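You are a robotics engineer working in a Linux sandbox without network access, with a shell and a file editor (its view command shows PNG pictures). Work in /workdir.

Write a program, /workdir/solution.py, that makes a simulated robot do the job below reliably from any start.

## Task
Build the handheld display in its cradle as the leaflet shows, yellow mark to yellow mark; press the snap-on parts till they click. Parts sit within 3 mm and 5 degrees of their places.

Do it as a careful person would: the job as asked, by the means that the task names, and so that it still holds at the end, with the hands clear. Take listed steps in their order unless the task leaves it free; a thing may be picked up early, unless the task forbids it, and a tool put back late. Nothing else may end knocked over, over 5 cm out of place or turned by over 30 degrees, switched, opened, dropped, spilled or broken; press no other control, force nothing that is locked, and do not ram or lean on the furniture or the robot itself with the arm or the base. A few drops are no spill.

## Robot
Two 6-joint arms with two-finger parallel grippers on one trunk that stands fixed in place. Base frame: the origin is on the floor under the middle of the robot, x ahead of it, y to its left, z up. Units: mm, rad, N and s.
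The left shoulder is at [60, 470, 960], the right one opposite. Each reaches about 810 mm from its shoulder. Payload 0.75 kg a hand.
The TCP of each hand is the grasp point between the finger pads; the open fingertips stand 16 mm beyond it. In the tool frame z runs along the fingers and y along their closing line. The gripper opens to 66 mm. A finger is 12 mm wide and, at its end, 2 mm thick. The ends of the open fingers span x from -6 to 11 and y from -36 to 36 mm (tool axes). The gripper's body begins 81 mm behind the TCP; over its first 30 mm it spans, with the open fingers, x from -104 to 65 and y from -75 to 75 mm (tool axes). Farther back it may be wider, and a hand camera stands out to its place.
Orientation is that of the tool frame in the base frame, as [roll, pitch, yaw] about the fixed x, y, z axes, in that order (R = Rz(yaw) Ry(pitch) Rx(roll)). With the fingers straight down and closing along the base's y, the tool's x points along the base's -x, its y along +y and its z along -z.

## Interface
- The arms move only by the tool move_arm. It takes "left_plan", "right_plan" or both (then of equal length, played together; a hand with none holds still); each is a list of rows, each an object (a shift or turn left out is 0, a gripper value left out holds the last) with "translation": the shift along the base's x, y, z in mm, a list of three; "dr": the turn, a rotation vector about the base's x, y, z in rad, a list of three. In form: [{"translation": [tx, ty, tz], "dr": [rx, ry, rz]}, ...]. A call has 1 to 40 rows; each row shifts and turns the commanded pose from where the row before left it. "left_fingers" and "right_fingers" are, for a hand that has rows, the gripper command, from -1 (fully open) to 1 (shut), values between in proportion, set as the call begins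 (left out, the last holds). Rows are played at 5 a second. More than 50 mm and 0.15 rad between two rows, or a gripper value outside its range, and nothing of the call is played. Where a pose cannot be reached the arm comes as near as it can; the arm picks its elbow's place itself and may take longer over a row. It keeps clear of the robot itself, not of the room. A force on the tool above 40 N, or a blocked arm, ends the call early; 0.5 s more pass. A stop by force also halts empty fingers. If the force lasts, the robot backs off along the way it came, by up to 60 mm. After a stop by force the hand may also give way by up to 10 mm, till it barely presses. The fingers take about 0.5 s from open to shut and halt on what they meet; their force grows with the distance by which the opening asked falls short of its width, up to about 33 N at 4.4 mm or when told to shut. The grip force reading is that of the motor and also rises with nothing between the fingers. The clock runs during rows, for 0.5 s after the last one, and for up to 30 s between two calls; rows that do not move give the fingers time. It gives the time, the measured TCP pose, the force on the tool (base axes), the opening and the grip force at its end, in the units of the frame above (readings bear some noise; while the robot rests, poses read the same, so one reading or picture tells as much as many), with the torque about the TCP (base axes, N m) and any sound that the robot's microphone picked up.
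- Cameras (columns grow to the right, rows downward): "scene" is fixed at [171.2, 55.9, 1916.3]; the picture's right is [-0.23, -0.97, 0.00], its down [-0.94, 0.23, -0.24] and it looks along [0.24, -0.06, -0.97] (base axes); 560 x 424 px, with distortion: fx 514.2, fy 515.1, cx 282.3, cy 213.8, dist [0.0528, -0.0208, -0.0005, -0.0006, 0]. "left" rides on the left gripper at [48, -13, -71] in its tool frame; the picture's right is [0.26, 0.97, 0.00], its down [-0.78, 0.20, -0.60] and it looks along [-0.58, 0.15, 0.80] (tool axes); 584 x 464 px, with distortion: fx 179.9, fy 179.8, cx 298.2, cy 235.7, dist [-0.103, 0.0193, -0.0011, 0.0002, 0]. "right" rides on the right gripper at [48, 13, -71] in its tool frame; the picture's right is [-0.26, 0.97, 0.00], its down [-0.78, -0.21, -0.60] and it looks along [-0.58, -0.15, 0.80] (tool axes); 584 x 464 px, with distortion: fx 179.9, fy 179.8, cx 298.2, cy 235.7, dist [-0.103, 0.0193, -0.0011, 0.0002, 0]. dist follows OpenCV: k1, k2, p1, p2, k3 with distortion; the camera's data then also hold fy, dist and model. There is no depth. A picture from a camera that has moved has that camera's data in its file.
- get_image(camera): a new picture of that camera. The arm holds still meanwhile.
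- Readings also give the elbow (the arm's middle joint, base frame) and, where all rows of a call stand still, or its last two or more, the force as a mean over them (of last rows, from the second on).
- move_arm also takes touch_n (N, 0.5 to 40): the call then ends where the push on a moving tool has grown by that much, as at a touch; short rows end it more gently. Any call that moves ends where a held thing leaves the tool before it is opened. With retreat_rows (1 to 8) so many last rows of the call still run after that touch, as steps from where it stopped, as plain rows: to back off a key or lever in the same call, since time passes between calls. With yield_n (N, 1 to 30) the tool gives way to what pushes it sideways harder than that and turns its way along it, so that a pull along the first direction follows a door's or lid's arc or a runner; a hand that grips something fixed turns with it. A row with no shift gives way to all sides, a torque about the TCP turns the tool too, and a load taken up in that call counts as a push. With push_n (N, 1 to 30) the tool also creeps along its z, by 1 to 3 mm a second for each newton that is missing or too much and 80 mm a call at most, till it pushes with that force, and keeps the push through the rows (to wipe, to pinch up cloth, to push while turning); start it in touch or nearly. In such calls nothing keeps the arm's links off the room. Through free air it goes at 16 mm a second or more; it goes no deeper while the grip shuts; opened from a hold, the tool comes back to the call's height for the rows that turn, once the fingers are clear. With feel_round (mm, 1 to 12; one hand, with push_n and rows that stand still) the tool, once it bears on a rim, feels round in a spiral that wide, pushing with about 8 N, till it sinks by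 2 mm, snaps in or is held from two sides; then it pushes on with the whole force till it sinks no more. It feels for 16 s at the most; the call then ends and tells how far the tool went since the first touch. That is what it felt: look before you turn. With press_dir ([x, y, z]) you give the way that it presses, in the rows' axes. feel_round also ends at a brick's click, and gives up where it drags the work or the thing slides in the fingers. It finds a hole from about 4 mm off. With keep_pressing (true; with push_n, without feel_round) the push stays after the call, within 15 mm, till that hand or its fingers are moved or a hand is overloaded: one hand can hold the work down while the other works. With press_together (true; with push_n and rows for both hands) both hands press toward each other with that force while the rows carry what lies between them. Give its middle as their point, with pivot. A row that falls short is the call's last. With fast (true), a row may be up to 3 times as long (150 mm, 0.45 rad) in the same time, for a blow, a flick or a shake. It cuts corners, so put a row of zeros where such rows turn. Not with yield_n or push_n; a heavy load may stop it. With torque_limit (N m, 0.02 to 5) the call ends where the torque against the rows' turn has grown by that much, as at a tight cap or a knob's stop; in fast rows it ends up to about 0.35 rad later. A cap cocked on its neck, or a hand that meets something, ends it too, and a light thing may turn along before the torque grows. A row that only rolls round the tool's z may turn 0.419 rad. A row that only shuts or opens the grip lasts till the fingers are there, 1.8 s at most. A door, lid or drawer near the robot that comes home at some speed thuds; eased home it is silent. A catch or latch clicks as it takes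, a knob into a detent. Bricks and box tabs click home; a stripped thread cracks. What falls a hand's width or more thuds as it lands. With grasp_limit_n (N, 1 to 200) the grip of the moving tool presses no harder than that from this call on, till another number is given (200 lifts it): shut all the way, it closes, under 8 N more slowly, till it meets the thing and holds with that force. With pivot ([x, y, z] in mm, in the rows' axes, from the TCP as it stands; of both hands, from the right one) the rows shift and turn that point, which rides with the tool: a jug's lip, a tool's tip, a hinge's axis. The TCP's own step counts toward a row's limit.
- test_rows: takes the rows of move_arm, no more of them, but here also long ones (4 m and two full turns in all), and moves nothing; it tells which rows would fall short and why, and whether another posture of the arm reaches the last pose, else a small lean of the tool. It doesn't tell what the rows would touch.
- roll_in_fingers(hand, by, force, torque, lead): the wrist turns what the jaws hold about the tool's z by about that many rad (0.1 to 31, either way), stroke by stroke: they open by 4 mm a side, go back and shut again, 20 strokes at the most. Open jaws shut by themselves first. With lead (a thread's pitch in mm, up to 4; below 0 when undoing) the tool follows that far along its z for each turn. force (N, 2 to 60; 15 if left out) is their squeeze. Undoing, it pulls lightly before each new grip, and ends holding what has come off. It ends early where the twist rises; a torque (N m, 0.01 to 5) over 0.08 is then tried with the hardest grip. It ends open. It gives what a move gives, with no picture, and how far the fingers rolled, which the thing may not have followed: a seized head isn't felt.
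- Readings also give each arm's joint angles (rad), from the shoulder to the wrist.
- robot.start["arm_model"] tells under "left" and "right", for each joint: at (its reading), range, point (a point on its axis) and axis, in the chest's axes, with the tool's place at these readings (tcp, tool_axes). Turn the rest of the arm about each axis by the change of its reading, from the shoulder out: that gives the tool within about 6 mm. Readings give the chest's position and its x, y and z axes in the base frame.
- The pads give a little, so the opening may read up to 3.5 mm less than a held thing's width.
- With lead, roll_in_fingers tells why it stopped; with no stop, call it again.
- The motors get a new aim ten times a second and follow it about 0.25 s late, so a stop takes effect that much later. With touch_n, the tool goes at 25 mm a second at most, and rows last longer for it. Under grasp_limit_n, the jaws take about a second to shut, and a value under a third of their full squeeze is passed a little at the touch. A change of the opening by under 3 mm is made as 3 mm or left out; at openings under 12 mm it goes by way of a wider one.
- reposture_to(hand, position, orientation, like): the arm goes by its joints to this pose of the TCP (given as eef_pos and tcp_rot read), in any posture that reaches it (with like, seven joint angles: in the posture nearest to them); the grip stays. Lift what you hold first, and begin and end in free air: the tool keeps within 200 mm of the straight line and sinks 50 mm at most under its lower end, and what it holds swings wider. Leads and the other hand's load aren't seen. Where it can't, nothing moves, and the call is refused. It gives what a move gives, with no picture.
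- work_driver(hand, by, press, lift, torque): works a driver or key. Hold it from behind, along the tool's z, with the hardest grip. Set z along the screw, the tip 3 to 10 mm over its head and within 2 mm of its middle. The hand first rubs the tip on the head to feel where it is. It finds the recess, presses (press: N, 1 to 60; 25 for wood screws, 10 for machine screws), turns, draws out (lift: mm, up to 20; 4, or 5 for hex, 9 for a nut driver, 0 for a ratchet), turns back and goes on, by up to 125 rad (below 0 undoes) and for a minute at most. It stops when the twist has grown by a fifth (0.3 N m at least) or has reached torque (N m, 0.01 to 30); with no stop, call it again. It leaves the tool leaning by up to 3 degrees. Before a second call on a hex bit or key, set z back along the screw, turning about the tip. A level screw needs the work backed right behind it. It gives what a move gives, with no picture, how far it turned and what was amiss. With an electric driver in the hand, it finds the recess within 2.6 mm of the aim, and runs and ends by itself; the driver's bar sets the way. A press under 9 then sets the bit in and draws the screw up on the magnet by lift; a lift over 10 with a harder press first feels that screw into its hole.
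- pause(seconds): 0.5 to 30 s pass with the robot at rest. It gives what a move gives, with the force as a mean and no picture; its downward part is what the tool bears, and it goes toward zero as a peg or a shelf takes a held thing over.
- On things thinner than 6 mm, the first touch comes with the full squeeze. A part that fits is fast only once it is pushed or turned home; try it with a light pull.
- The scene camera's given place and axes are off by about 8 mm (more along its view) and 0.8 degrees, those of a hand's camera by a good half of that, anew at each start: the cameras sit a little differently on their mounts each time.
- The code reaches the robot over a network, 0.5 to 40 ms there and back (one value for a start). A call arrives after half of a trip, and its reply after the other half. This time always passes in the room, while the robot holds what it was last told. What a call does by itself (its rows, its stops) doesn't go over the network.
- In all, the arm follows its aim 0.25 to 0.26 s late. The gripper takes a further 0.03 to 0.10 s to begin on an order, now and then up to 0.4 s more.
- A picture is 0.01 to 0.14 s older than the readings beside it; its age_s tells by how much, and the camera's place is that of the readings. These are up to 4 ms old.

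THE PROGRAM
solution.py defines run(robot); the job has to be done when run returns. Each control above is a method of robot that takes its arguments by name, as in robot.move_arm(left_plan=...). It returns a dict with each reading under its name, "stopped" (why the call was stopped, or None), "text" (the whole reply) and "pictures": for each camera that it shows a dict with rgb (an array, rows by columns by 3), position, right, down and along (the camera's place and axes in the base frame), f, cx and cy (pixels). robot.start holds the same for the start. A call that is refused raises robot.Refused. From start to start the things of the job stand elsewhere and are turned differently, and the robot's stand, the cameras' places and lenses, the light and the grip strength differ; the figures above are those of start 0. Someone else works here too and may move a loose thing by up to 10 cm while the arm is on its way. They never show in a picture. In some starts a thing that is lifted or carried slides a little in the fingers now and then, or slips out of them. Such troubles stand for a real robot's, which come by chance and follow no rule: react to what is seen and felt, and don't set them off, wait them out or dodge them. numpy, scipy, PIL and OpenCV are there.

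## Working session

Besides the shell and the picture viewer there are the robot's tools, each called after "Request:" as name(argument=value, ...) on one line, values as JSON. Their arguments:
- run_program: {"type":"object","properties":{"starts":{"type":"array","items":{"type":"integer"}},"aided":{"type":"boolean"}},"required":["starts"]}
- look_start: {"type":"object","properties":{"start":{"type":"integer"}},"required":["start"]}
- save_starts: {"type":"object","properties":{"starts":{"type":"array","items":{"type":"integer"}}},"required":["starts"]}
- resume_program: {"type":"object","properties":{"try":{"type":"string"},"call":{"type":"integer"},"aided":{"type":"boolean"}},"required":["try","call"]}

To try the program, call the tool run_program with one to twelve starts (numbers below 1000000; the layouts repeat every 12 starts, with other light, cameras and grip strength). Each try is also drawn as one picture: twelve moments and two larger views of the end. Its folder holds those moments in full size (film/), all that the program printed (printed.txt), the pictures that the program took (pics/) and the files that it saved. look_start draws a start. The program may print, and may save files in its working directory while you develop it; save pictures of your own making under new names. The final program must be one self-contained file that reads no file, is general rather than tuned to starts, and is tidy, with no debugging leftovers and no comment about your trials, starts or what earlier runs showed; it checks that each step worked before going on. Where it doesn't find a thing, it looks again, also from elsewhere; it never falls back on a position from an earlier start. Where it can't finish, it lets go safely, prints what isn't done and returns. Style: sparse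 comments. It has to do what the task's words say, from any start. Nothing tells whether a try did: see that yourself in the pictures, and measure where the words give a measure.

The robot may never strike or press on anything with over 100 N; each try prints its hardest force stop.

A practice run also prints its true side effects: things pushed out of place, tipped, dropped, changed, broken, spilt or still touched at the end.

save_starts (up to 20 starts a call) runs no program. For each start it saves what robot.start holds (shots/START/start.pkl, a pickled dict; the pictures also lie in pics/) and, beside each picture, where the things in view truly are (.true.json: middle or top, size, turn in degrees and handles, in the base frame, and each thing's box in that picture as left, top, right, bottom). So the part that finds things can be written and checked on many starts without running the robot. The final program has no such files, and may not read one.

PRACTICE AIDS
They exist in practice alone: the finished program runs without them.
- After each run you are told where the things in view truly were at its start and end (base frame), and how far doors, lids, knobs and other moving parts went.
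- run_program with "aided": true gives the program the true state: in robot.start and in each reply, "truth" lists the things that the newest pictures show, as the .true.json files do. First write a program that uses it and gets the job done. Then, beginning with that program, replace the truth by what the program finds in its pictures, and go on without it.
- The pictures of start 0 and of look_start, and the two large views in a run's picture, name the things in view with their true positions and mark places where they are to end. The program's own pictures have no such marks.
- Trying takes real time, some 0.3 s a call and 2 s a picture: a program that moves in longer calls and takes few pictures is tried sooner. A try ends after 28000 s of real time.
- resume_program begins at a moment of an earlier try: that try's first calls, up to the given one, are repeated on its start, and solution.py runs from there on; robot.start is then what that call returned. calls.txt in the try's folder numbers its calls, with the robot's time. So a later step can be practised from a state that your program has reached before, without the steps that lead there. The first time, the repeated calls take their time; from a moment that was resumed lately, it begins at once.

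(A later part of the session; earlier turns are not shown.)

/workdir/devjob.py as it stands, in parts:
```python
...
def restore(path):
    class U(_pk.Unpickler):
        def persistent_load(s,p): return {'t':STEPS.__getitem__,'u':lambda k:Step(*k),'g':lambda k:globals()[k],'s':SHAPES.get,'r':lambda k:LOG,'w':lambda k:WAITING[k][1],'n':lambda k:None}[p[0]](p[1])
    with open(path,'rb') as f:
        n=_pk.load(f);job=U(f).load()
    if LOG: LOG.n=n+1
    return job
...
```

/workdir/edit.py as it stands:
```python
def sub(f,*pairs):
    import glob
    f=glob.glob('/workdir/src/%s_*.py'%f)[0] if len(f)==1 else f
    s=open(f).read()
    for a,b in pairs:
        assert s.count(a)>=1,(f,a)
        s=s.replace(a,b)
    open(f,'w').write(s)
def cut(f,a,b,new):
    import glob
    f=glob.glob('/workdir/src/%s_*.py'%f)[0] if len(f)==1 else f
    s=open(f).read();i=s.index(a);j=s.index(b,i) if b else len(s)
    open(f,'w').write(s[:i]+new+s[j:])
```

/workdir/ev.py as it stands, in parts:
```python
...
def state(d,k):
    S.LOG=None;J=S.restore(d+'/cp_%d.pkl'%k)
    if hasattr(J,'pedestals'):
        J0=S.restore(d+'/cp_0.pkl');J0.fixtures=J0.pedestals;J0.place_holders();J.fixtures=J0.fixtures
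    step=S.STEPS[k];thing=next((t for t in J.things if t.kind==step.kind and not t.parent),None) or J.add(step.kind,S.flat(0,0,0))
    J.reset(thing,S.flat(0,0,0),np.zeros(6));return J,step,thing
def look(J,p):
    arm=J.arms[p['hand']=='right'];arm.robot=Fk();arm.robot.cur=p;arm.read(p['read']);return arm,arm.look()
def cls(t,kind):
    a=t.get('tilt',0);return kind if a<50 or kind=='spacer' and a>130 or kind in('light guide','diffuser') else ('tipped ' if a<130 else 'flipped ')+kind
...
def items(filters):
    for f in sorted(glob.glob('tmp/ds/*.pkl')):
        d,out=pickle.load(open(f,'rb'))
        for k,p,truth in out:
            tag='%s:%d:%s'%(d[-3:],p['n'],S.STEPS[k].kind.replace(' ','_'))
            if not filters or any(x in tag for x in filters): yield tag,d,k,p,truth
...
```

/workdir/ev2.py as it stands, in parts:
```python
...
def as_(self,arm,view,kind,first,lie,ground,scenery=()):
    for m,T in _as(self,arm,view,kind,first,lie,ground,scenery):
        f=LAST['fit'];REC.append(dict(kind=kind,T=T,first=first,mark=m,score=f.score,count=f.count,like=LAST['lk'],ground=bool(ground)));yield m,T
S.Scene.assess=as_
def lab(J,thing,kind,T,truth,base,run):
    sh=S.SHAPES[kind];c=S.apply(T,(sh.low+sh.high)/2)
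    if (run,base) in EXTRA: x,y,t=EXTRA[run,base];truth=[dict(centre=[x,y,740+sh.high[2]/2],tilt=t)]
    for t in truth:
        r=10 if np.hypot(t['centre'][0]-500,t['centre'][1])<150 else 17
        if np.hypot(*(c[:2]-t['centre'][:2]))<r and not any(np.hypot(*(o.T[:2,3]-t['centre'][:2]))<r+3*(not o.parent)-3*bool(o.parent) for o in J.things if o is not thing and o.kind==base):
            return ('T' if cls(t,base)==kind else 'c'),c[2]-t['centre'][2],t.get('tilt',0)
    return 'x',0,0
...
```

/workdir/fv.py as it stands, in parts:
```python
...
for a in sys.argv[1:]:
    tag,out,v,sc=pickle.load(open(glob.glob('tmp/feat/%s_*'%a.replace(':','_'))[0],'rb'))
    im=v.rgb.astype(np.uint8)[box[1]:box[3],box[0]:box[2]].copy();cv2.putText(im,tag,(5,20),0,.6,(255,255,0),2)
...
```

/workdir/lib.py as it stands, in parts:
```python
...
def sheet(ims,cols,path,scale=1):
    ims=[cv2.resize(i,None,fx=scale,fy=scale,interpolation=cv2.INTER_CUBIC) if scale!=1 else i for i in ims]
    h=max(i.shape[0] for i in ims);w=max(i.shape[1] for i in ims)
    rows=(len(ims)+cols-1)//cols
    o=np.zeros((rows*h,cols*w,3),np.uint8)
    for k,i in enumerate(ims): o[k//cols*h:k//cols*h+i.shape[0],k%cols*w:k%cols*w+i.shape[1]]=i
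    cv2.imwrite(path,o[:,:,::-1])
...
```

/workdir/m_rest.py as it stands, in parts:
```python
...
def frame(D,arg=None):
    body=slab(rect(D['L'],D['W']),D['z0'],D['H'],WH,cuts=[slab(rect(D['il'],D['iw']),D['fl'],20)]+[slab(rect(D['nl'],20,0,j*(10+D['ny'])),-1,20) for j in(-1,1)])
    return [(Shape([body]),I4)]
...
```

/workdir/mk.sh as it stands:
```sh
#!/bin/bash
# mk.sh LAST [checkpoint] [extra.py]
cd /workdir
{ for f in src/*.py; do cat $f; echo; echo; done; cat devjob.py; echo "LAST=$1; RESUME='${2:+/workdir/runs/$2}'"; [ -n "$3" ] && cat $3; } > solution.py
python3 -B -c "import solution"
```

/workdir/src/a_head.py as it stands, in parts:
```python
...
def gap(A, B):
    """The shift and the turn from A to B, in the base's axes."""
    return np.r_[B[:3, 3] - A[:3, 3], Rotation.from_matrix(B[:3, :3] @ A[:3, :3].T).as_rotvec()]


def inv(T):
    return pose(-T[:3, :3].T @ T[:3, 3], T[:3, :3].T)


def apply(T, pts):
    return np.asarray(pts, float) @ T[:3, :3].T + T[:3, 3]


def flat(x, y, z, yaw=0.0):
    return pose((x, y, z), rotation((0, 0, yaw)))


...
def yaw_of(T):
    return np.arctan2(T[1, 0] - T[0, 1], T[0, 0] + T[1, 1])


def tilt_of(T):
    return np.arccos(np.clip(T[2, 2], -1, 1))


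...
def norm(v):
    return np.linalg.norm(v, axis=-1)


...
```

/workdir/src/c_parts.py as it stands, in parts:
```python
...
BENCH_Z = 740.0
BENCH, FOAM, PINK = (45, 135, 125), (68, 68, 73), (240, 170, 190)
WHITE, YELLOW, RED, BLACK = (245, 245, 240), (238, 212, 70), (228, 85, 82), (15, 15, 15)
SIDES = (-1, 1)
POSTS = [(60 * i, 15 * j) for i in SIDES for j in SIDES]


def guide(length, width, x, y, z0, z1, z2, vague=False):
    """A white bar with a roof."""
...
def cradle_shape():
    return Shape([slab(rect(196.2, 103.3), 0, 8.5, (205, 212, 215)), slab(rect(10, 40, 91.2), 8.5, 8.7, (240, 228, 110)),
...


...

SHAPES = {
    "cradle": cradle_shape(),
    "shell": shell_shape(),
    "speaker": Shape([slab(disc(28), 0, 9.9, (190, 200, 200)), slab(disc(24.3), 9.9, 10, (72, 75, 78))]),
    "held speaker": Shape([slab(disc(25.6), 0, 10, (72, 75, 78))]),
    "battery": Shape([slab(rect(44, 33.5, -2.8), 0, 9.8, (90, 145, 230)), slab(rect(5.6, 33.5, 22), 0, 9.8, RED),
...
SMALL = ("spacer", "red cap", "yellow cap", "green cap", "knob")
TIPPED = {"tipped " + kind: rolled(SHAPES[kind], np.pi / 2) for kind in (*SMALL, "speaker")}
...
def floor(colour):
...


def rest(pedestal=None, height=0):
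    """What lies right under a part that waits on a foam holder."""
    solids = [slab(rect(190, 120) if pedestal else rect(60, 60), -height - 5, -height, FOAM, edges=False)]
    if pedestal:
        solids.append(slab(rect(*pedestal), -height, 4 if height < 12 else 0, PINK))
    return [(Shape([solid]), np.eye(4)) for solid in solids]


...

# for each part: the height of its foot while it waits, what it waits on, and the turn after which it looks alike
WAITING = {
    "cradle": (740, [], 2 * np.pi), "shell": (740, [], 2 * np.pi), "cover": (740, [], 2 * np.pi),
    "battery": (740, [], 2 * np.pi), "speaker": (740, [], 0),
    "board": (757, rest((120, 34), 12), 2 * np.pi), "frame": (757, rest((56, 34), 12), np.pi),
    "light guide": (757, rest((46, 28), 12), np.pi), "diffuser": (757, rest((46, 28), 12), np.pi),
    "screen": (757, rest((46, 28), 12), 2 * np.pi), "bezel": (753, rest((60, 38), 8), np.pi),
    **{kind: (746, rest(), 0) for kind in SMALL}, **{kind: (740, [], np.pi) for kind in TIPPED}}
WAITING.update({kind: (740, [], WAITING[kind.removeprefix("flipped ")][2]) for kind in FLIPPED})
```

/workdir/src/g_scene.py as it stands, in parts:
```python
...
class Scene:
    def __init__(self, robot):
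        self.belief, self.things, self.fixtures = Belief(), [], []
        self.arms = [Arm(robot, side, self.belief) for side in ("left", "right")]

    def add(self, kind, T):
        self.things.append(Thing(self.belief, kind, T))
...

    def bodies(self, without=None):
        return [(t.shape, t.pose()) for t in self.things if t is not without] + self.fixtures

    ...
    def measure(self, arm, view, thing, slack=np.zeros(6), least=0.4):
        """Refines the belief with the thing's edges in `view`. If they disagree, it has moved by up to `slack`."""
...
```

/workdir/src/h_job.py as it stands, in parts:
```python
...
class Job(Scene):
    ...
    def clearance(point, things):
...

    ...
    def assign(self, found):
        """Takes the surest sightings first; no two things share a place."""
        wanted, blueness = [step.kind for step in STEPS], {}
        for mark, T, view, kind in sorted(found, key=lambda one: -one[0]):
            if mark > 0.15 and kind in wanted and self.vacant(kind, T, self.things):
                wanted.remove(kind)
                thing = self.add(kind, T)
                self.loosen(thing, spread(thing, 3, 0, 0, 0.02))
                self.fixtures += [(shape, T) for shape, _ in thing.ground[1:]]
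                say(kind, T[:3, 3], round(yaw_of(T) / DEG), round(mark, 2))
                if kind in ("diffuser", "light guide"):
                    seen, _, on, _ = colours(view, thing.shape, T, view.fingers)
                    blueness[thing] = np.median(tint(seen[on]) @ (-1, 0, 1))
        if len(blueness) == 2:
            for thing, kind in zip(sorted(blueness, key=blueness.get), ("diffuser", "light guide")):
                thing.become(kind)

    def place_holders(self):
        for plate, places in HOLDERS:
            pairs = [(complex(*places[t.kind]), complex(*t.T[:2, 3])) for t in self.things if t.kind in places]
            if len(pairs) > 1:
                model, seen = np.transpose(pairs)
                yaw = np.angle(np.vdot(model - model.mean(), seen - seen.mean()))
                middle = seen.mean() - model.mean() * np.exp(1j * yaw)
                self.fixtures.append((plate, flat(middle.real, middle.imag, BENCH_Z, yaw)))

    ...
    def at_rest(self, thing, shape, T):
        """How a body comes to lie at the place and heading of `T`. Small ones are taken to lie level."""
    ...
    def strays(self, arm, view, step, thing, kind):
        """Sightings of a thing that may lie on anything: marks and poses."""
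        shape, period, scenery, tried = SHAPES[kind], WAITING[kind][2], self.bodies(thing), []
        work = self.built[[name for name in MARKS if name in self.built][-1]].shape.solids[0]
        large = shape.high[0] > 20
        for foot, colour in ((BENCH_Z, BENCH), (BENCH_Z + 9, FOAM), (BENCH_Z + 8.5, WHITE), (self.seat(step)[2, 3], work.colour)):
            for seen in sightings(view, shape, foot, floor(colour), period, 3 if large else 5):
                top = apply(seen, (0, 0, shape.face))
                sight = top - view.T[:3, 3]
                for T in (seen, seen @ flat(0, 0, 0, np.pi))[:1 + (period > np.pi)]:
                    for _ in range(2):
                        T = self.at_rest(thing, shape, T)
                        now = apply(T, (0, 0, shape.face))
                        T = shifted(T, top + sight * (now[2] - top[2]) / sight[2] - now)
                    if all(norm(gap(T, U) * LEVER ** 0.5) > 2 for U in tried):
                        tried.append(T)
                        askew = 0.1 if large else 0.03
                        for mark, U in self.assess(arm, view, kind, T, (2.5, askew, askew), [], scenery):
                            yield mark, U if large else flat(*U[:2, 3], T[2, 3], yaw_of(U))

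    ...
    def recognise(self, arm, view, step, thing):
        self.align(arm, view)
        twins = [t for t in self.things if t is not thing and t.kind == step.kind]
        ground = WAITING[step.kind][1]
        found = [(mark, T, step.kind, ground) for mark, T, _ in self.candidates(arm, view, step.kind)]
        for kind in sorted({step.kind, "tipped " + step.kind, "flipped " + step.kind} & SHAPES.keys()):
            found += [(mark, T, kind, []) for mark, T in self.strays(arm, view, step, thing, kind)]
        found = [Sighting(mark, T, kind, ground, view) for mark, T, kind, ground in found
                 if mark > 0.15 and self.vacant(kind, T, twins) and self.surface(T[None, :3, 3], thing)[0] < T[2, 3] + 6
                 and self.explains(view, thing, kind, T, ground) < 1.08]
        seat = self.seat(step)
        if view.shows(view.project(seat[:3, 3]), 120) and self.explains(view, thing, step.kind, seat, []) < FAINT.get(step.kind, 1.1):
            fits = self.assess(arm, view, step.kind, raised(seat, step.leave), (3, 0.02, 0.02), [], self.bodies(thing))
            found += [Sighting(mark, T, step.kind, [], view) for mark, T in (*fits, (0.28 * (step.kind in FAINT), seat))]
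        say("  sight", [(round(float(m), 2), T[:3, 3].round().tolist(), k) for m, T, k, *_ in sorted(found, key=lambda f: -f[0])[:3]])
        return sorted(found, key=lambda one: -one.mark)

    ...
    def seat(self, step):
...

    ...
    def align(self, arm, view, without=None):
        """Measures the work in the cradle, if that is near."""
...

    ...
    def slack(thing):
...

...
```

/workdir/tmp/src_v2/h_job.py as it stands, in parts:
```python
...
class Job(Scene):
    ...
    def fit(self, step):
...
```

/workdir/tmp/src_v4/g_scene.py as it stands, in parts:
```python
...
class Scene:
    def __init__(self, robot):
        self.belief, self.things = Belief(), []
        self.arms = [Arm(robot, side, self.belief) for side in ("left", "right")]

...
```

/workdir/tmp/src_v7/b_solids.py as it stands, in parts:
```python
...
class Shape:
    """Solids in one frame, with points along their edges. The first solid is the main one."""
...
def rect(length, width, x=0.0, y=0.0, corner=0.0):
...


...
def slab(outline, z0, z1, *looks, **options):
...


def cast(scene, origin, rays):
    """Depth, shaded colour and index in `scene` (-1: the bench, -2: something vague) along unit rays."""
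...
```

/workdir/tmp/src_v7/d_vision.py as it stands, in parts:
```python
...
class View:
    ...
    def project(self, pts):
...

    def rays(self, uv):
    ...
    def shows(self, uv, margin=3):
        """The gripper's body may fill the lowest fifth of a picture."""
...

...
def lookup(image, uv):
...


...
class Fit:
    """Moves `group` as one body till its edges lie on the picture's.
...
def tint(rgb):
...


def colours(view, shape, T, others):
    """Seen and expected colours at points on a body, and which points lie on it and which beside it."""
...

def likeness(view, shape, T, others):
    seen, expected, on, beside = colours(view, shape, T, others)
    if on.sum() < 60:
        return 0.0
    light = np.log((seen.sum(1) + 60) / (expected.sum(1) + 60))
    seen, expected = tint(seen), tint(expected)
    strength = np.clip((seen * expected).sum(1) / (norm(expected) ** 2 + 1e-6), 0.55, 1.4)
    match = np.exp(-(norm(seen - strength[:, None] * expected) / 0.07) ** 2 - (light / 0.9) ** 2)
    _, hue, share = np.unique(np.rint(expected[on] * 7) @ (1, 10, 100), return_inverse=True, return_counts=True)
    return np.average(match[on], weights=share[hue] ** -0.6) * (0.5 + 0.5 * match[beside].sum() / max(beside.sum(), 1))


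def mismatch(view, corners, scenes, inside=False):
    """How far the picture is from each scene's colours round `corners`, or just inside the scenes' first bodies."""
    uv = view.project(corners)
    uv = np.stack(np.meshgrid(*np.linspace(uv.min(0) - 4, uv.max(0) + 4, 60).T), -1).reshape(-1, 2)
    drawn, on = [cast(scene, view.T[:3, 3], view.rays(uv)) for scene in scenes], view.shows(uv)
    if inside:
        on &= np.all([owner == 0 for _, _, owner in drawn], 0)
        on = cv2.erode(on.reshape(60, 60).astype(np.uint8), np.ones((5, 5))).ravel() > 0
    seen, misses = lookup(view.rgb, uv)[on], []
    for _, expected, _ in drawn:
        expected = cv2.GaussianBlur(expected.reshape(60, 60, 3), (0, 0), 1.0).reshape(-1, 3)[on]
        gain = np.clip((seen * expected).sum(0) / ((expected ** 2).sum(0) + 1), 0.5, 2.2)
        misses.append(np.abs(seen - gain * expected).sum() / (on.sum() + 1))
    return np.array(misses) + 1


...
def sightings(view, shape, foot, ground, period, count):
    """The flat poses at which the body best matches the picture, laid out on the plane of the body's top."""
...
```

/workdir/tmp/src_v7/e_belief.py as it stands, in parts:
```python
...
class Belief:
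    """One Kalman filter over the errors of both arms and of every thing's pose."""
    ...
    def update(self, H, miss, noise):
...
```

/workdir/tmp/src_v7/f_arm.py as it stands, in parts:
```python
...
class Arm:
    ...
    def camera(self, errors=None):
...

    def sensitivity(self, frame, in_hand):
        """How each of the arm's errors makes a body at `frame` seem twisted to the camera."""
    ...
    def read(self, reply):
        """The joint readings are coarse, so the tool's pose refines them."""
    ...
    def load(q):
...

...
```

View /workdir/tmp/a.png

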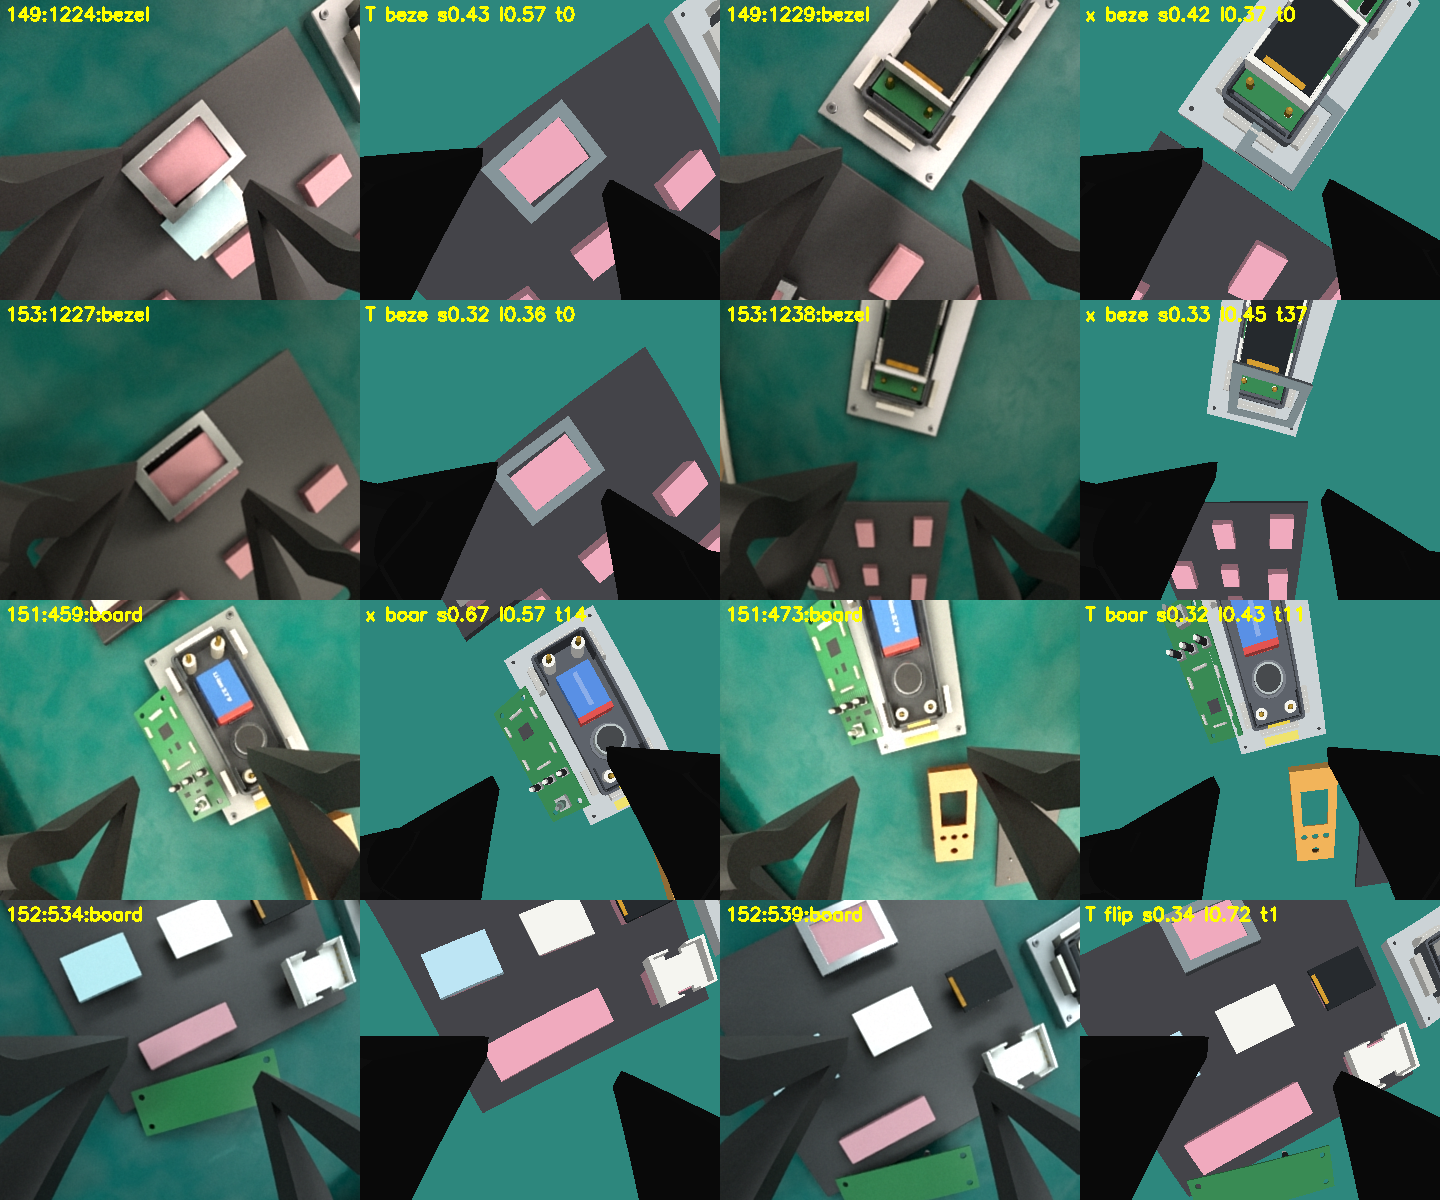

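```bash
cd /workdir && cat > t54.py <<'E'
from ev import *
ims=[]
for a,zs in (('152:534',757),('149:1229',757),('153:1238',757),('153:1227',757),('149:1235',757),('155:911',757),('155:916',757),('153:1253',757)):
    tag,out,v,sc=pickle.load(open(glob.glob('tmp/feat/%s_*'%a.replace(':','_'))[0],'rb'))
    plate=[T for s,T in sc if abs(s.high[0]-142)<1][0]
    xs,ys=np.meshgrid(np.arange(-160,160,.8),np.arange(140,-140,-.8))
    P=S.apply(plate,np.stack([xs,ys,np.full(xs.shape,zs-740.)],-1));uv=v.project(P)
    im=(255*(S.lookup(v.rgb,uv)/255)**.7).astype(np.uint8);im[~v.shows(uv,0)]=0
    for s,T in sc:
        if s.solids[0].colour is not None and tuple(s.solids[0].colour)==S.PINK:
            c=S.apply(S.inv(plate)@T,s.corners)[:,:2]
            q=cv2.convexHull((np.c_[c[:,0]+160,140-c[:,1]]/.8).astype(np.int32));cv2.polylines(im,[q],True,(0,255,0),1)
    g=im.astype(int);m=((g[...,0]-g[...,1]>22)&(g[...,0]>120)).astype(np.uint8)
    print(a,[(np.round(np.array(r[0])*.8-(160,140)).tolist(),np.round(np.sort(r[1])*.8).tolist()) for r in (cv2.minAreaRect(c) for c in cv2.findContours(m,0,1)[0] if len(c)>50)])
    cv2.putText(im,tag,(5,20),0,.6,(255,255,0),2);ims.append(im)
sheet(ims,4,'tmp/a.png')
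E
python3 t54.py
```

```text
152:534 [([-52.0, 87.0], [25.0, 87.0]), ([64.0, 3.0], [3.0, 22.0])]
149:1229 [([94.0, 83.0], [30.0, 48.0]), ([97.0, 65.0], [3.0, 45.0]), ([27.0, -2.0], [6.0, 22.0]), ([21.0, -7.0], [9.0, 20.0]), ([92.0, -1.0], [26.0, 46.0]), ([3.0, -65.0], [2.0, 50.0]), ([2.0, -70.0], [5.0, 53.0])]
153:1238 [([125.0, 85.0], [3.0, 25.0]), ([97.0, 87.0], [28.0, 50.0]), ([-43.0, 85.0], [29.0, 103.0]), ([96.0, 3.0], [27.0, 51.0]), ([12.0, 2.0], [26.0, 46.0]), ([1.0, 1.0], [24.0, 42.0]), ([-82.0, 1.0], [27.0, 55.0]), ([9.0, -63.0], [10.0, 70.0]), ([1.0, -68.0], [3.0, 55.0]), ([2.0, -91.0], [26.0, 53.0])]
153:1227 [([100.0, 83.0], [30.0, 36.0]), ([-42.0, 73.0], [17.0, 25.0]), ([-8.0, -1.0], [25.0, 26.0]), ([92.0, -1.0], [27.0, 45.0]), ([-88.0, -3.0], [28.0, 47.0]), ([2.0, -65.0], [4.0, 62.0]), ([0.0, -67.0], [2.0, 58.0]), ([3.0, -91.0], [29.0, 53.0])]
149:1235 [([98.0, 83.0], [30.0, 32.0]), ([-9.0, 73.0], [15.0, 30.0]), ([-17.0, 64.0], [4.0, 26.0]), ([96.0, 64.0], [6.0, 20.0]), ([93.0, 0.0], [7.0, 24.0]), ([-0.0, -1.0], [26.0, 44.0]), ([-87.0, -2.0], [31.0, 43.0]), ([0.0, -17.0], [2.0, 41.0]), ([0.0, -65.0], [2.0, 47.0]), ([2.0, -84.0], [34.0, 54.0])]
155:911 [([2.0, 94.0], [15.0, 17.0])]
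155:916 []
153:1253 [([-55.0, 84.0], [28.0, 80.0]), ([-19.0, 0.0], [6.0, 24.0]), ([-91.0, -1.0], [26.0, 45.0]), ([-20.0, -91.0], [7.0, 25.0])]
```

View /workdir/tmp/a.png

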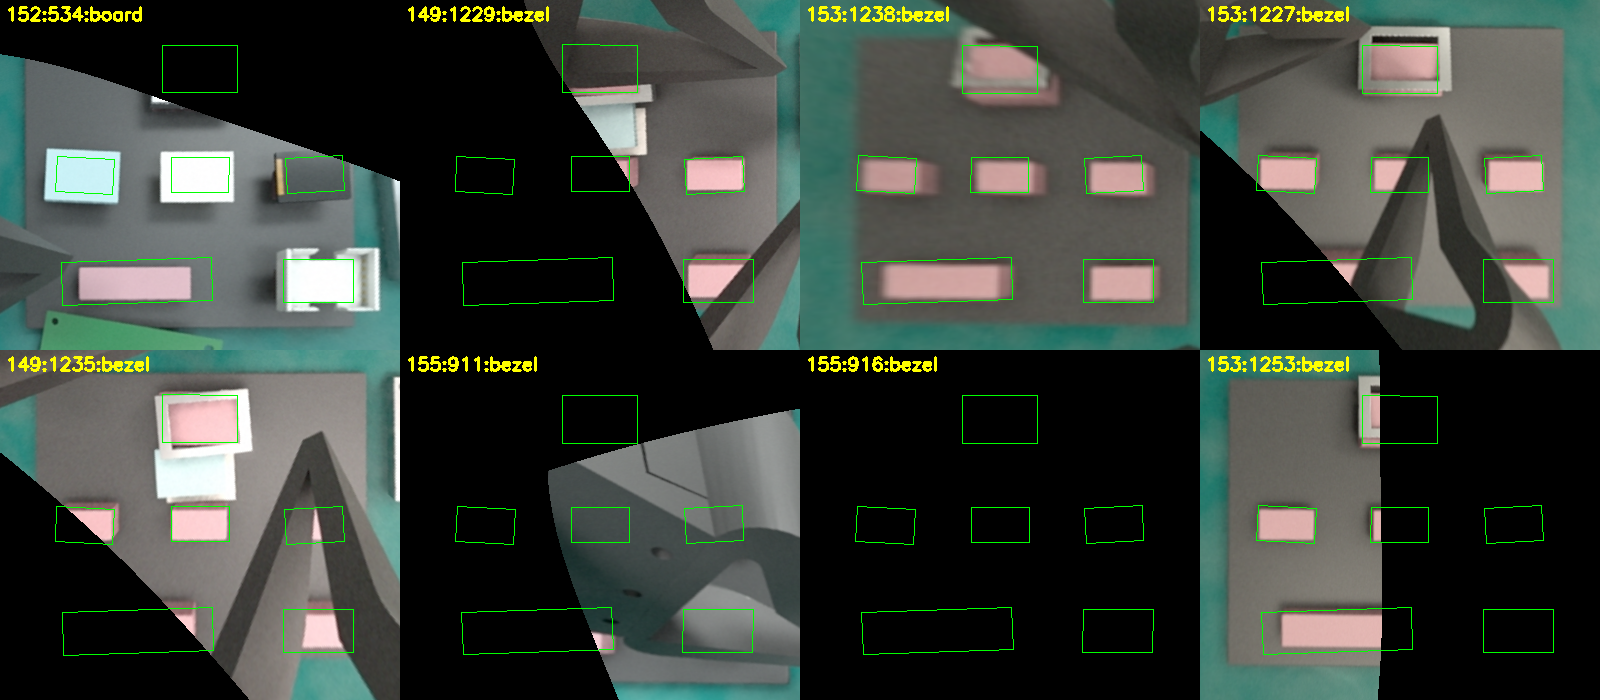

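```bash
cd /workdir && python3 - <<'E'
from edit import *
cut('c','def rest(pedestal','# for each part: the height','''def rest(kind=None):
    """What lies right under a part that waits on a foam holder."""
    depth = 8 if kind == "bezel" else 12 if kind else 0
    solids = [slab(rect(190, 120) if kind else rect(60, 60), -depth - 5, -depth, FOAM, edges=False)]
    if kind:
        solids.append(slab(rect(*PEDESTALS[kind][:2]), -depth, 12 - depth, PINK))
    return [(Shape([solid]), np.eye(4)) for solid in solids]


# where on the two holders the parts wait
HOLDERS = {"panel holder": {kind: pedestal[2:] for kind, pedestal in PEDESTALS.items()},
           "peg holder": {"red cap": (-78, 25), "yellow cap": (-26, 25), "green cap": (26, 25), "knob": (78, 25)}}

''')
sub('c',('''SHAPES = {
    "cradle": cradle_shape(),''','''SHAPES = {
    "panel holder": Shape([slab(rect(284, 244), 0, 5, FOAM), *(slab(rect(*p), 5, 17, PINK) for p in PEDESTALS.values())]),
    "peg holder": Shape([slab(rect(208, 96), 0, 6, FOAM)]),
    "cradle": cradle_shape(),'''),
('''POSTS = [(60 * i, 15 * j) for i in SIDES for j in SIDES]
''','''POSTS = [(60 * i, 15 * j) for i in SIDES for j in SIDES]
PEDESTALS = {"board": (90, 26, -50, -85), "frame": (50, 28, 95, -85), "light guide": (44, 26, -92, 0),
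             "diffuser": (44, 26, 0, 0), "screen": (44, 26, 92, 0), "bezel": (60, 38, 0, 85)}
'''))
cut('c','WAITING = {','WAITING.update(','''WAITING = {
    **{kind: (740, [], 2 * np.pi) for kind in (*HOLDERS, "cradle", "shell", "cover", "battery")}, "speaker": (740, [], 0),
    **{kind: (757, rest(kind), 2 * np.pi) for kind in ("board", "screen")}, "bezel": (753, rest("bezel"), np.pi),
    **{kind: (757, rest(kind), np.pi) for kind in ("frame", "light guide", "diffuser")},
    **{kind: (746, rest(), 0) for kind in SMALL}, **{kind: (740, [], np.pi) for kind in TIPPED}}
''')
sub('g',('self.belief, self.things, self.fixtures = Belief(), [], []','self.belief, self.things = Belief(), []'),(' if t is not without] + self.fixtures',' if t is not without]'))
sub('h',('''                self.fixtures += [(shape, T) for shape, _ in thing.ground[1:]]
''',''),
('for plate, places in HOLDERS:','for kind, places in HOLDERS.items():'),
('self.fixtures.append((plate, flat(middle.real, middle.imag, BENCH_Z, yaw)))','self.add(kind, flat(middle.real, middle.imag, BENCH_Z, yaw))'),
('''        self.align(arm, view)
        twins''','''        for holder in self.things:
            if holder.kind in HOLDERS and self.clearance(view.T[:3, 3], [holder]) < 60:
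                self.measure(arm, view, holder, self.slack(holder))
        self.align(arm, view)
        twins'''))
s=open('ev.py').read()
s=s.replace("""    if hasattr(J,'pedestals'):
        J0=S.restore(d+'/cp_0.pkl');J0.fixtures=J0.pedestals;J0.place_holders();J.fixtures=J0.fixtures
""","""    if not any(t.kind in S.HOLDERS for t in J.things):
        J0=S.restore(d+'/cp_0.pkl');n=len(J0.things);J0.place_holders()
        for t in J0.things[n:]: J.add(t.kind,t.T)
""")
open('ev.py','w').write(s)
s=open('ev2.py').read()
s=s.replace("<150 else 17\n","<150 else 17\n        if sh.high[0]>60: r=25\n")
open('ev2.py','w').write(s)
E
./mk.sh 18; cat > t55.py <<'E'
from ev import *
def render(v,sc,box,s=1):
    u,w=np.meshgrid(np.arange(box[0],box[2],1/s),np.arange(box[1],box[3],1/s));uv=np.stack([u,w],-1).reshape(-1,2)
    return np.clip(S.cast(sc,v.T[:3,3],v.rays(uv))[1].reshape(*u.shape,3),0,255).astype(np.uint8)
ims=[]
_as=S.Scene.assess
for tag,d,k,p,truth in items(sys.argv[1:]):
    J,step,thing=state(d,k);arm,v=look(J,p);print(tag,truth)
    for h in J.things:
        if h.kind in S.HOLDERS and J.clearance(v.T[:3,3],[h])<60: T0=h.T;print(J.measure(arm,v,h,J.slack(h)),h.fit.score,S.gap(T0,h.T))
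    v.T=arm.camera();t=truth[0];kind=cls(t,step.kind);sh=S.SHAPES[kind];best=None
    for foot,colour in ((740,S.BENCH),(749,S.FOAM),(748.5,S.WHITE),(770,S.WHITE)):
        print([(T[:2,3].round().tolist(),round(S.yaw_of(T)/S.DEG)) for T in S.sightings(v,sh,foot,S.floor(colour),S.WAITING[kind][2],3)])
    for y in (0,90,180,270):
        T=J.at_rest(thing,sh,S.flat(*t['centre'][:2],0,(t['yaw']+y)*S.DEG))
        S_=arm.sensitivity(T,False);f=S.Fit(v,[(sh,T)],T,np.diag(np.square([3,3,2.5,.1,.1,.06])),[*J.bodies(thing),*v.fingers])
        print(y,T[:3,3],S.tilt_of(T)/S.DEG,f.score,f.frame[:3,3],S.tilt_of(f.frame)/S.DEG,S.likeness(v,sh,f.frame,[*J.bodies(thing),*v.fingers]))
        if best is None or f.score>best.score: best=f
    c=v.project(np.array(t['centre'])).astype(int);box=(c[0]-90,c[1]-80,c[0]+90,c[1]+80)
    im=cv2.resize(v.rgb.astype(np.uint8)[box[1]:box[3],box[0]:box[2]],None,fx=2,fy=2)
    for u,g in zip(best.edges.uv,best.agree): cv2.circle(im,tuple((((u-box[:2]+.5)*2-.5)*8).astype(int).tolist()),6,(0,255,0) if g>.5 else (255,0,255),-1,cv2.LINE_AA,3)
    ims+=[im,render(v,[(sh,best.frame),*J.bodies(thing),*v.fingers],box,2)]
sheet(ims,4,'tmp/a.png')
E
python3 t55.py 153:1227 153:1233 149:1224 152:534
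```

```text
149:1224:bezel [{'name': 'steel bezel', 'centre': [517.0, 245.0, 758.0], 'size': [72.0, 50.0, 5.0], 'yaw': -86.0, 'tilt': 4, 'foot_top_z': [752.0, 764.0]}]
False 0.32715474576841513 [0. 0. 0. 0. 0. 0.]
[([487.0, 256.0], 172), ([452.0, 143.0], 172), ([613.0, 275.0], 156)]
[([491.0, 260.0], 172), ([446.0, 165.0], 82), ([607.0, 275.0], 156)]
[([427.0, 344.0], 90), ([522.0, 127.0], 0), ([518.0, 272.0], 172)]
[([489.0, 154.0], 0), ([523.0, 166.0], 90), ([441.0, 333.0], 90)]
0 [517.  245.  753.5] 11.211954811591644 0.5474360993037687 [511. 247. 755.] 4.944951750944359 0.612674597476228
90 [517. 245. 757.] 0.0 0.35402930987735565 [520.7 239.4 758.2] 5.5723667268627395 0.3315098634681302
180 [517.  245.  753.5] 11.211954811591808 0.5443705044527208 [511. 247. 755.] 4.949307435774516 0.6128023949262831
270 [517. 245. 757.] 1.4787793334710982e-06 0.3576735659612006 [520.7 239.4 758.2] 5.551814904015969 0.3305087784712576
152:534:board [{'name': 'circuit board', 'centre': [415.0, 329.0, 747.0], 'size': [137.0, 46.0, 29.0], 'yaw': -106.0, 'tilt': 169, 'foot_top_z': [719.0, 774.0]}]
True 0.49108604454831656 [-0.1  2.4 -0.  -0.  -0.   0. ]
[([477.0, 213.0], -24), ([465.0, 373.0], -5), ([417.0, 329.0], 82)]
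[([539.0, 299.0], 82), ([407.0, 303.0], -106), ([491.0, 231.0], -138)]
[([470.0, 226.0], -30), ([494.0, 178.0], 57), ([546.0, 234.0], 44)]
[([466.0, 250.0], -36), ([430.0, 306.0], -81), ([482.0, 362.0], 114)]
0 [415. 329. 732.] 15.551466499381949 0.3899750358602163 [415.1 329.3 732.2] 14.102067806760356 0.8564604100469486
90 [415.  329.  735.9] 4.820104737333897 0.06613080839548842 [413.5 329.  735.7] 5.0866894471326605 0.3561268091883381
180 [415.  329.  730.7] 10.799845968598856 0.427424502160816 [411.2 323.9 730.4] 9.363882249700557 0.8924377380898285
270 [415.  329.  737.4] 20.45964830572624 0.06866029934079283 [413.9 327.5 737.7] 23.900032674046404 0.4130074199476169
153:1227:bezel [{'name': 'steel bezel', 'centre': [577.0, 355.0, 757.0], 'size': [72.0, 50.0, 5.0], 'yaw': -77.0, 'tilt': 6, 'foot_top_z': [751.0, 762.0]}]
False 0.3535903483954168 [0. 0. 0. 0. 0. 0.]
[([517.0, 247.0], 106), ([549.0, 354.0], 0), ([606.0, 354.0], 106)]
[([603.0, 358.0], 98), ([521.0, 254.0], 106), ([549.0, 355.0], 8)]
[([508.0, 238.0], 98), ([464.0, 420.0], 106), ([574.0, 376.0], 8)]
[([519.0, 255.0], 106), ([478.0, 416.0], 106), ([576.0, 372.0], 0)]
0 [577.  355.  754.3] 6.5523254672272895 0.545319740422014 [579.4 353.5 753.2] 6.073331593250987 0.5764363195622298
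90 [577. 355. 757.] 0.0 0.20237988313835686 [570.5 348.3 757.2] 0.9044072763819175 0.36831601798117924
180 [577.  355.  754.3] 6.5523254672274565 0.5513116930949462 [579.5 353.5 753. ] 6.407169298834429 0.5771370755037387
270 [577. 355. 757.] 0.0 0.17911426354220822 [569.5 353.8 755.7] 2.910097349892073 0.3419977148053494
153:1233:bezel [{'name': 'steel bezel', 'centre': [577.0, 355.0, 757.0], 'size': [72.0, 50.0, 5.0], 'yaw': -77.0, 'tilt': 6, 'foot_top_z': [751.0, 762.0]}]
True 0.42802123631989597 [ 1.4 -0.7 -0.   0.   0.   0. ]
[([747.0, 253.0], 147), ([548.0, 345.0], 16), ([614.0, 137.0], 98)]
[([744.0, 213.0], 156), ([750.0, 257.0], 172), ([602.0, 358.0], 106)]
[([485.0, 332.0], 106), ([501.0, 124.0], 0), ([718.0, 159.0], 164)]
[([704.0, 274.0], 90), ([704.0, 236.0], 82), ([710.0, 176.0], 164)]
0 [577.  355.  754.3] 6.13863830357927 0.5321660008293729 [579.2 353.8 753.5] 6.413693221145478 0.5685521702865515
90 [577. 355. 757.] 0.004689747243327029 0.29697646677739353 [569.6 357.2 758.9] 8.437813540906427 0.3990132163256849
180 [577.  355.  754.3] 6.138638303579151 0.5373728755776943 [579.2 353.8 753.5] 6.437934831096937 0.5685565723343602
270 [577. 355. 757.] 0.004689747243327029 0.2988248493551139 [569.6 357.2 758.8] 8.392035575234292 0.398279812835548
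```

View /workdir/tmp/a.png

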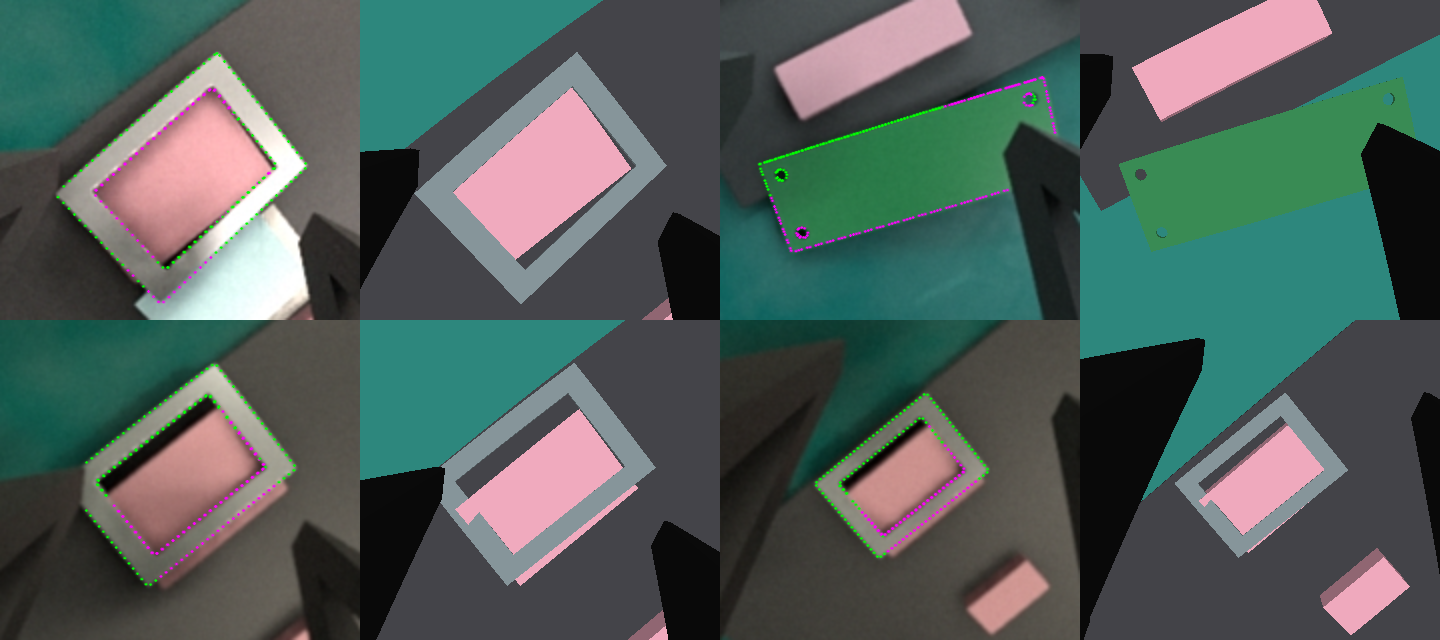

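```bash
cd /workdir && python3 - <<'E'
from edit import *
cut('d','def likeness(','def mismatch(','''def unlike(seen, expected):
    """How far seen colours are from expected ones, with little regard to light and saturation."""
    light = np.log((seen.sum(-1) + 60) / (expected.sum(-1) + 60))
    seen, expected = tint(seen), tint(expected)
    strength = np.clip((seen * expected).sum(-1) / (norm(expected) ** 2 + 1e-6), 0.55, 1.4)
    return (norm(seen - strength[..., None] * expected) / 0.07) ** 2 + (light / 0.9) ** 2


def likeness(view, shape, T, others):
    seen, expected, on, beside = colours(view, shape, T, others)
    if on.sum() < 60:
        return 0.0
    match = np.exp(-unlike(seen, expected))
    _, hue, share = np.unique(np.rint(tint(expected[on]) * 7) @ (1, 10, 100), return_inverse=True, return_counts=True)
    return np.average(match[on], weights=share[hue] ** -0.6) * (0.5 + 0.5 * match[beside].sum() / max(beside.sum(), 1))


def unexplained(view, shape, scene):
    """The view, painted over wherever the scene accounts for its colours as well as the shape would."""
    uv = np.stack(np.meshgrid(*(np.arange(0.5, size, 2) for size in view.size)), -1)
    expected = cast(scene, view.T[:3, 3], view.rays(uv).reshape(-1, 3))[1].reshape(*uv.shape[:2], 3)
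    seen, known = lookup(view.rgb, uv), view.shows(uv) & (expected.max(2) > 20)
    seen = seen * np.median((expected.sum(2) / (seen.sum(2) + 1))[known])
    own = np.min([unlike(seen, solid.colour) for solid in shape.solids[:2]], 0)
    novel = np.clip(4 * (np.minimum(unlike(seen, expected), 1.5) - own), 0, 1) * known
    novel = cv2.resize(cv2.medianBlur(novel.astype(np.float32), 3), view.size)[..., None]
    painted = copy(view)
    painted.rgb, painted.blurred = (novel * view.rgb + (1 - novel) * PAINT).astype(np.float32), {}
    return painted


''')
sub('c',('BENCH, FOAM, PINK = (45, 135, 125), (68, 68, 73), (240, 170, 190)','BENCH, FOAM, PINK, PAINT = (45, 135, 125), (68, 68, 73), (240, 170, 190), (160, 0, 200)'))
E
./mk.sh 18; cat > t56.py <<'E'
from ev import *
ims=[]
for tag,d,k,p,truth in items(sys.argv[1:]):
    J,step,thing=state(d,k);arm,v=look(J,p)
    for h in J.things:
        if h.kind in S.HOLDERS and J.clearance(v.T[:3,3],[h])<60: J.measure(arm,v,h,J.slack(h),.3)
    J.align(arm,v);t0=time.time()
    kind=cls(truth[0],step.kind) if truth else step.kind;sh=S.SHAPES[kind]
    u=S.unexplained(v,sh,[*J.bodies(thing),*v.fingers]);print(tag,round(time.time()-t0,1),[t['centre'] for t in truth])
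    im=u.rgb.astype(np.uint8)
    for foot in (742,762):
        for i,T in enumerate(S.sightings(u,sh,foot,S.floor(S.PAINT),S.WAITING[kind][2],2)):
            if i==0:print('  ',T[:2,3].round().tolist(),round(S.yaw_of(T)/S.DEG))
            cv2.polylines(im,[cv2.convexHull(v.project(S.apply(T,sh.corners)).astype(np.int32))],True,(255,255,0) if i==0 else (0,200,255),1)
    im=im[:360,100:500].copy();cv2.putText(im,tag,(5,20),0,.6,(255,255,0),2);ims.append(im)
sheet(ims,4,'tmp/a.png')
E
python3 t56.py 153:1227 153:1233 149:1224 152:534 152:539 149:1672 149:1668 150:127 147:367 149:321 155:1217 151:459
```

```text
147:367:spacer 0.1 [[485.0, -70.0, 760.0], [485.0, 50.0, 760.0], [514.0, 49.0, 760.0], [530.0, -224.0, 746.0]]
   [458.0, -97.0] 0
   [462.0, -95.0] 0
149:321:spacer 0.1 [[614.0, -255.0, 752.0], [484.0, 50.0, 760.0], [500.0, 48.0, 760.0], [657.0, -405.0, 752.0]]
   [498.0, 47.0] 0
   [494.0, 51.0] 0
149:1224:bezel 0.1 [[517.0, 245.0, 758.0]]
   [426.0, 141.0] 0
   [511.0, 249.0] 90
149:1668:knob 0.1 []
   [399.0, -10.0] 0
   [407.0, -8.0] 0
149:1672:knob 0.1 []
   [500.0, 34.0] 0
   [499.0, 27.0] 0
150:127:speaker 0.1 [[355.0, -151.0, 754.0]]
   [535.0, 9.0] 180
   [531.0, -0.0] 180
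151:459:board 0.1 [[431.0, -19.0, 760.0]]
   [427.0, -24.0] -94
   [429.0, -30.0] -94
152:534:board 0.1 [[415.0, 329.0, 747.0]]
   [411.0, 323.0] -106
   [413.0, 321.0] -106
152:539:board 0.2 [[415.0, 329.0, 747.0]]
   [416.0, 321.0] -113
   [426.0, 311.0] -113
153:1227:bezel 0.1 [[577.0, 355.0, 757.0]]
   [582.0, 350.0] 106
   [579.0, 356.0] 106
153:1233:bezel 0.1 [[577.0, 355.0, 757.0]]
   [579.0, 356.0] 106
   [582.0, 353.0] 106
155:1217:green_cap 0.1 [[447.0, -127.0, 746.0]]
   [444.0, -131.0] 101
   [454.0, -141.0] 101
```

View /workdir/tmp/a.png

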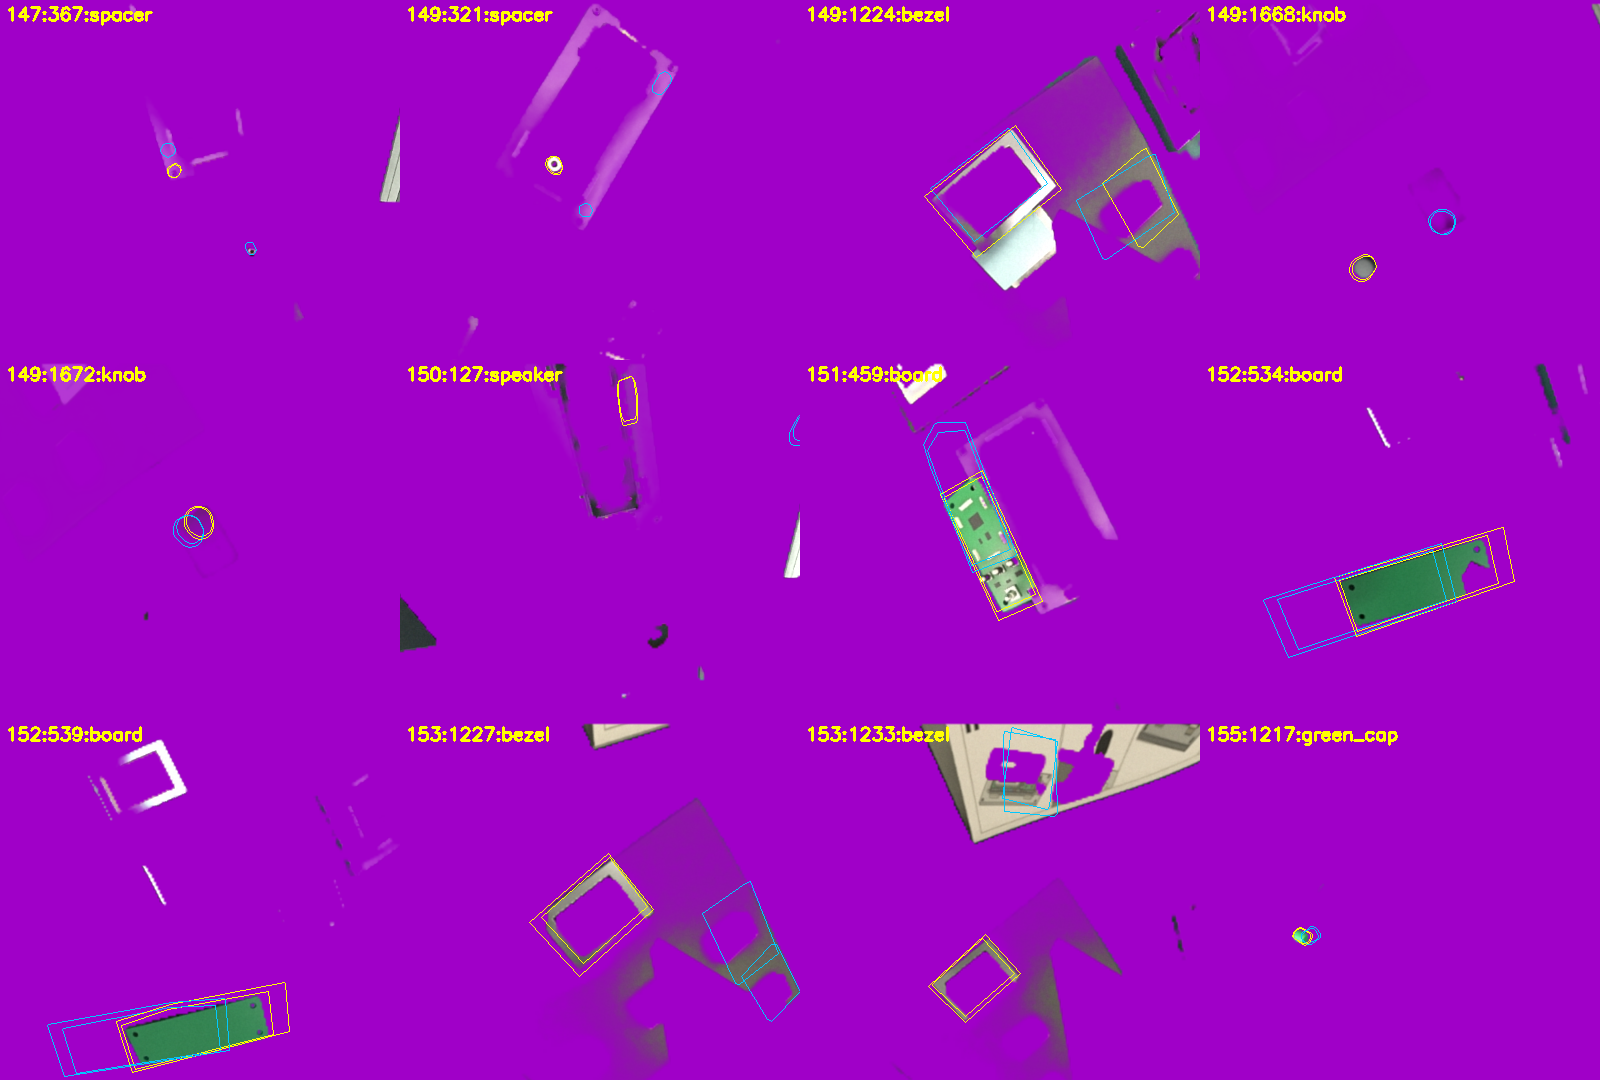

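```bash
cd /workdir && python3 - <<'E'
from edit import *
sub('h',('''        large = shape.high[0] > 20
        for foot, colour in ((BENCH_Z, BENCH), (BENCH_Z + 9, FOAM), (BENCH_Z + 8.5, WHITE), (self.seat(step)[2, 3], work.colour)):
            for seen in sightings(view, shape, foot, floor(colour), period, 3 if large else 5):
''','''        large, painted = shape.high[0] > 20, unexplained(view, shape, [*scenery, *view.fingers])
        for foot, colour in ((BENCH_Z + 2, PAINT), (BENCH_Z + 20, PAINT), (BENCH_Z + 42, PAINT), (BENCH_Z, BENCH),
                             (BENCH_Z + 9, FOAM), (BENCH_Z + 8.5, WHITE), (self.seat(step)[2, 3], work.colour)):
            for rank, seen in enumerate(sightings(painted if colour is PAINT else view, shape, foot, floor(colour), period, 2 if large else 3)):
                self.source = (foot - BENCH_Z if colour is PAINT else 100 if colour is BENCH else 101 if colour is FOAM else 102 if colour is WHITE else 103, rank)
'''))
s=open('ev2.py').read()
s=s.replace("ground=bool(ground))","ground=bool(ground),src=None if ground or not scenery else self.source)")
open('ev2.py','w').write(s)
E
./mk.sh 18; rm -rf tmp/feat; (time python3 ev2.py > tmp/ev1.txt) 2> tmp/ev1.err &
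sleep 1; echo started
```

```text
started
```

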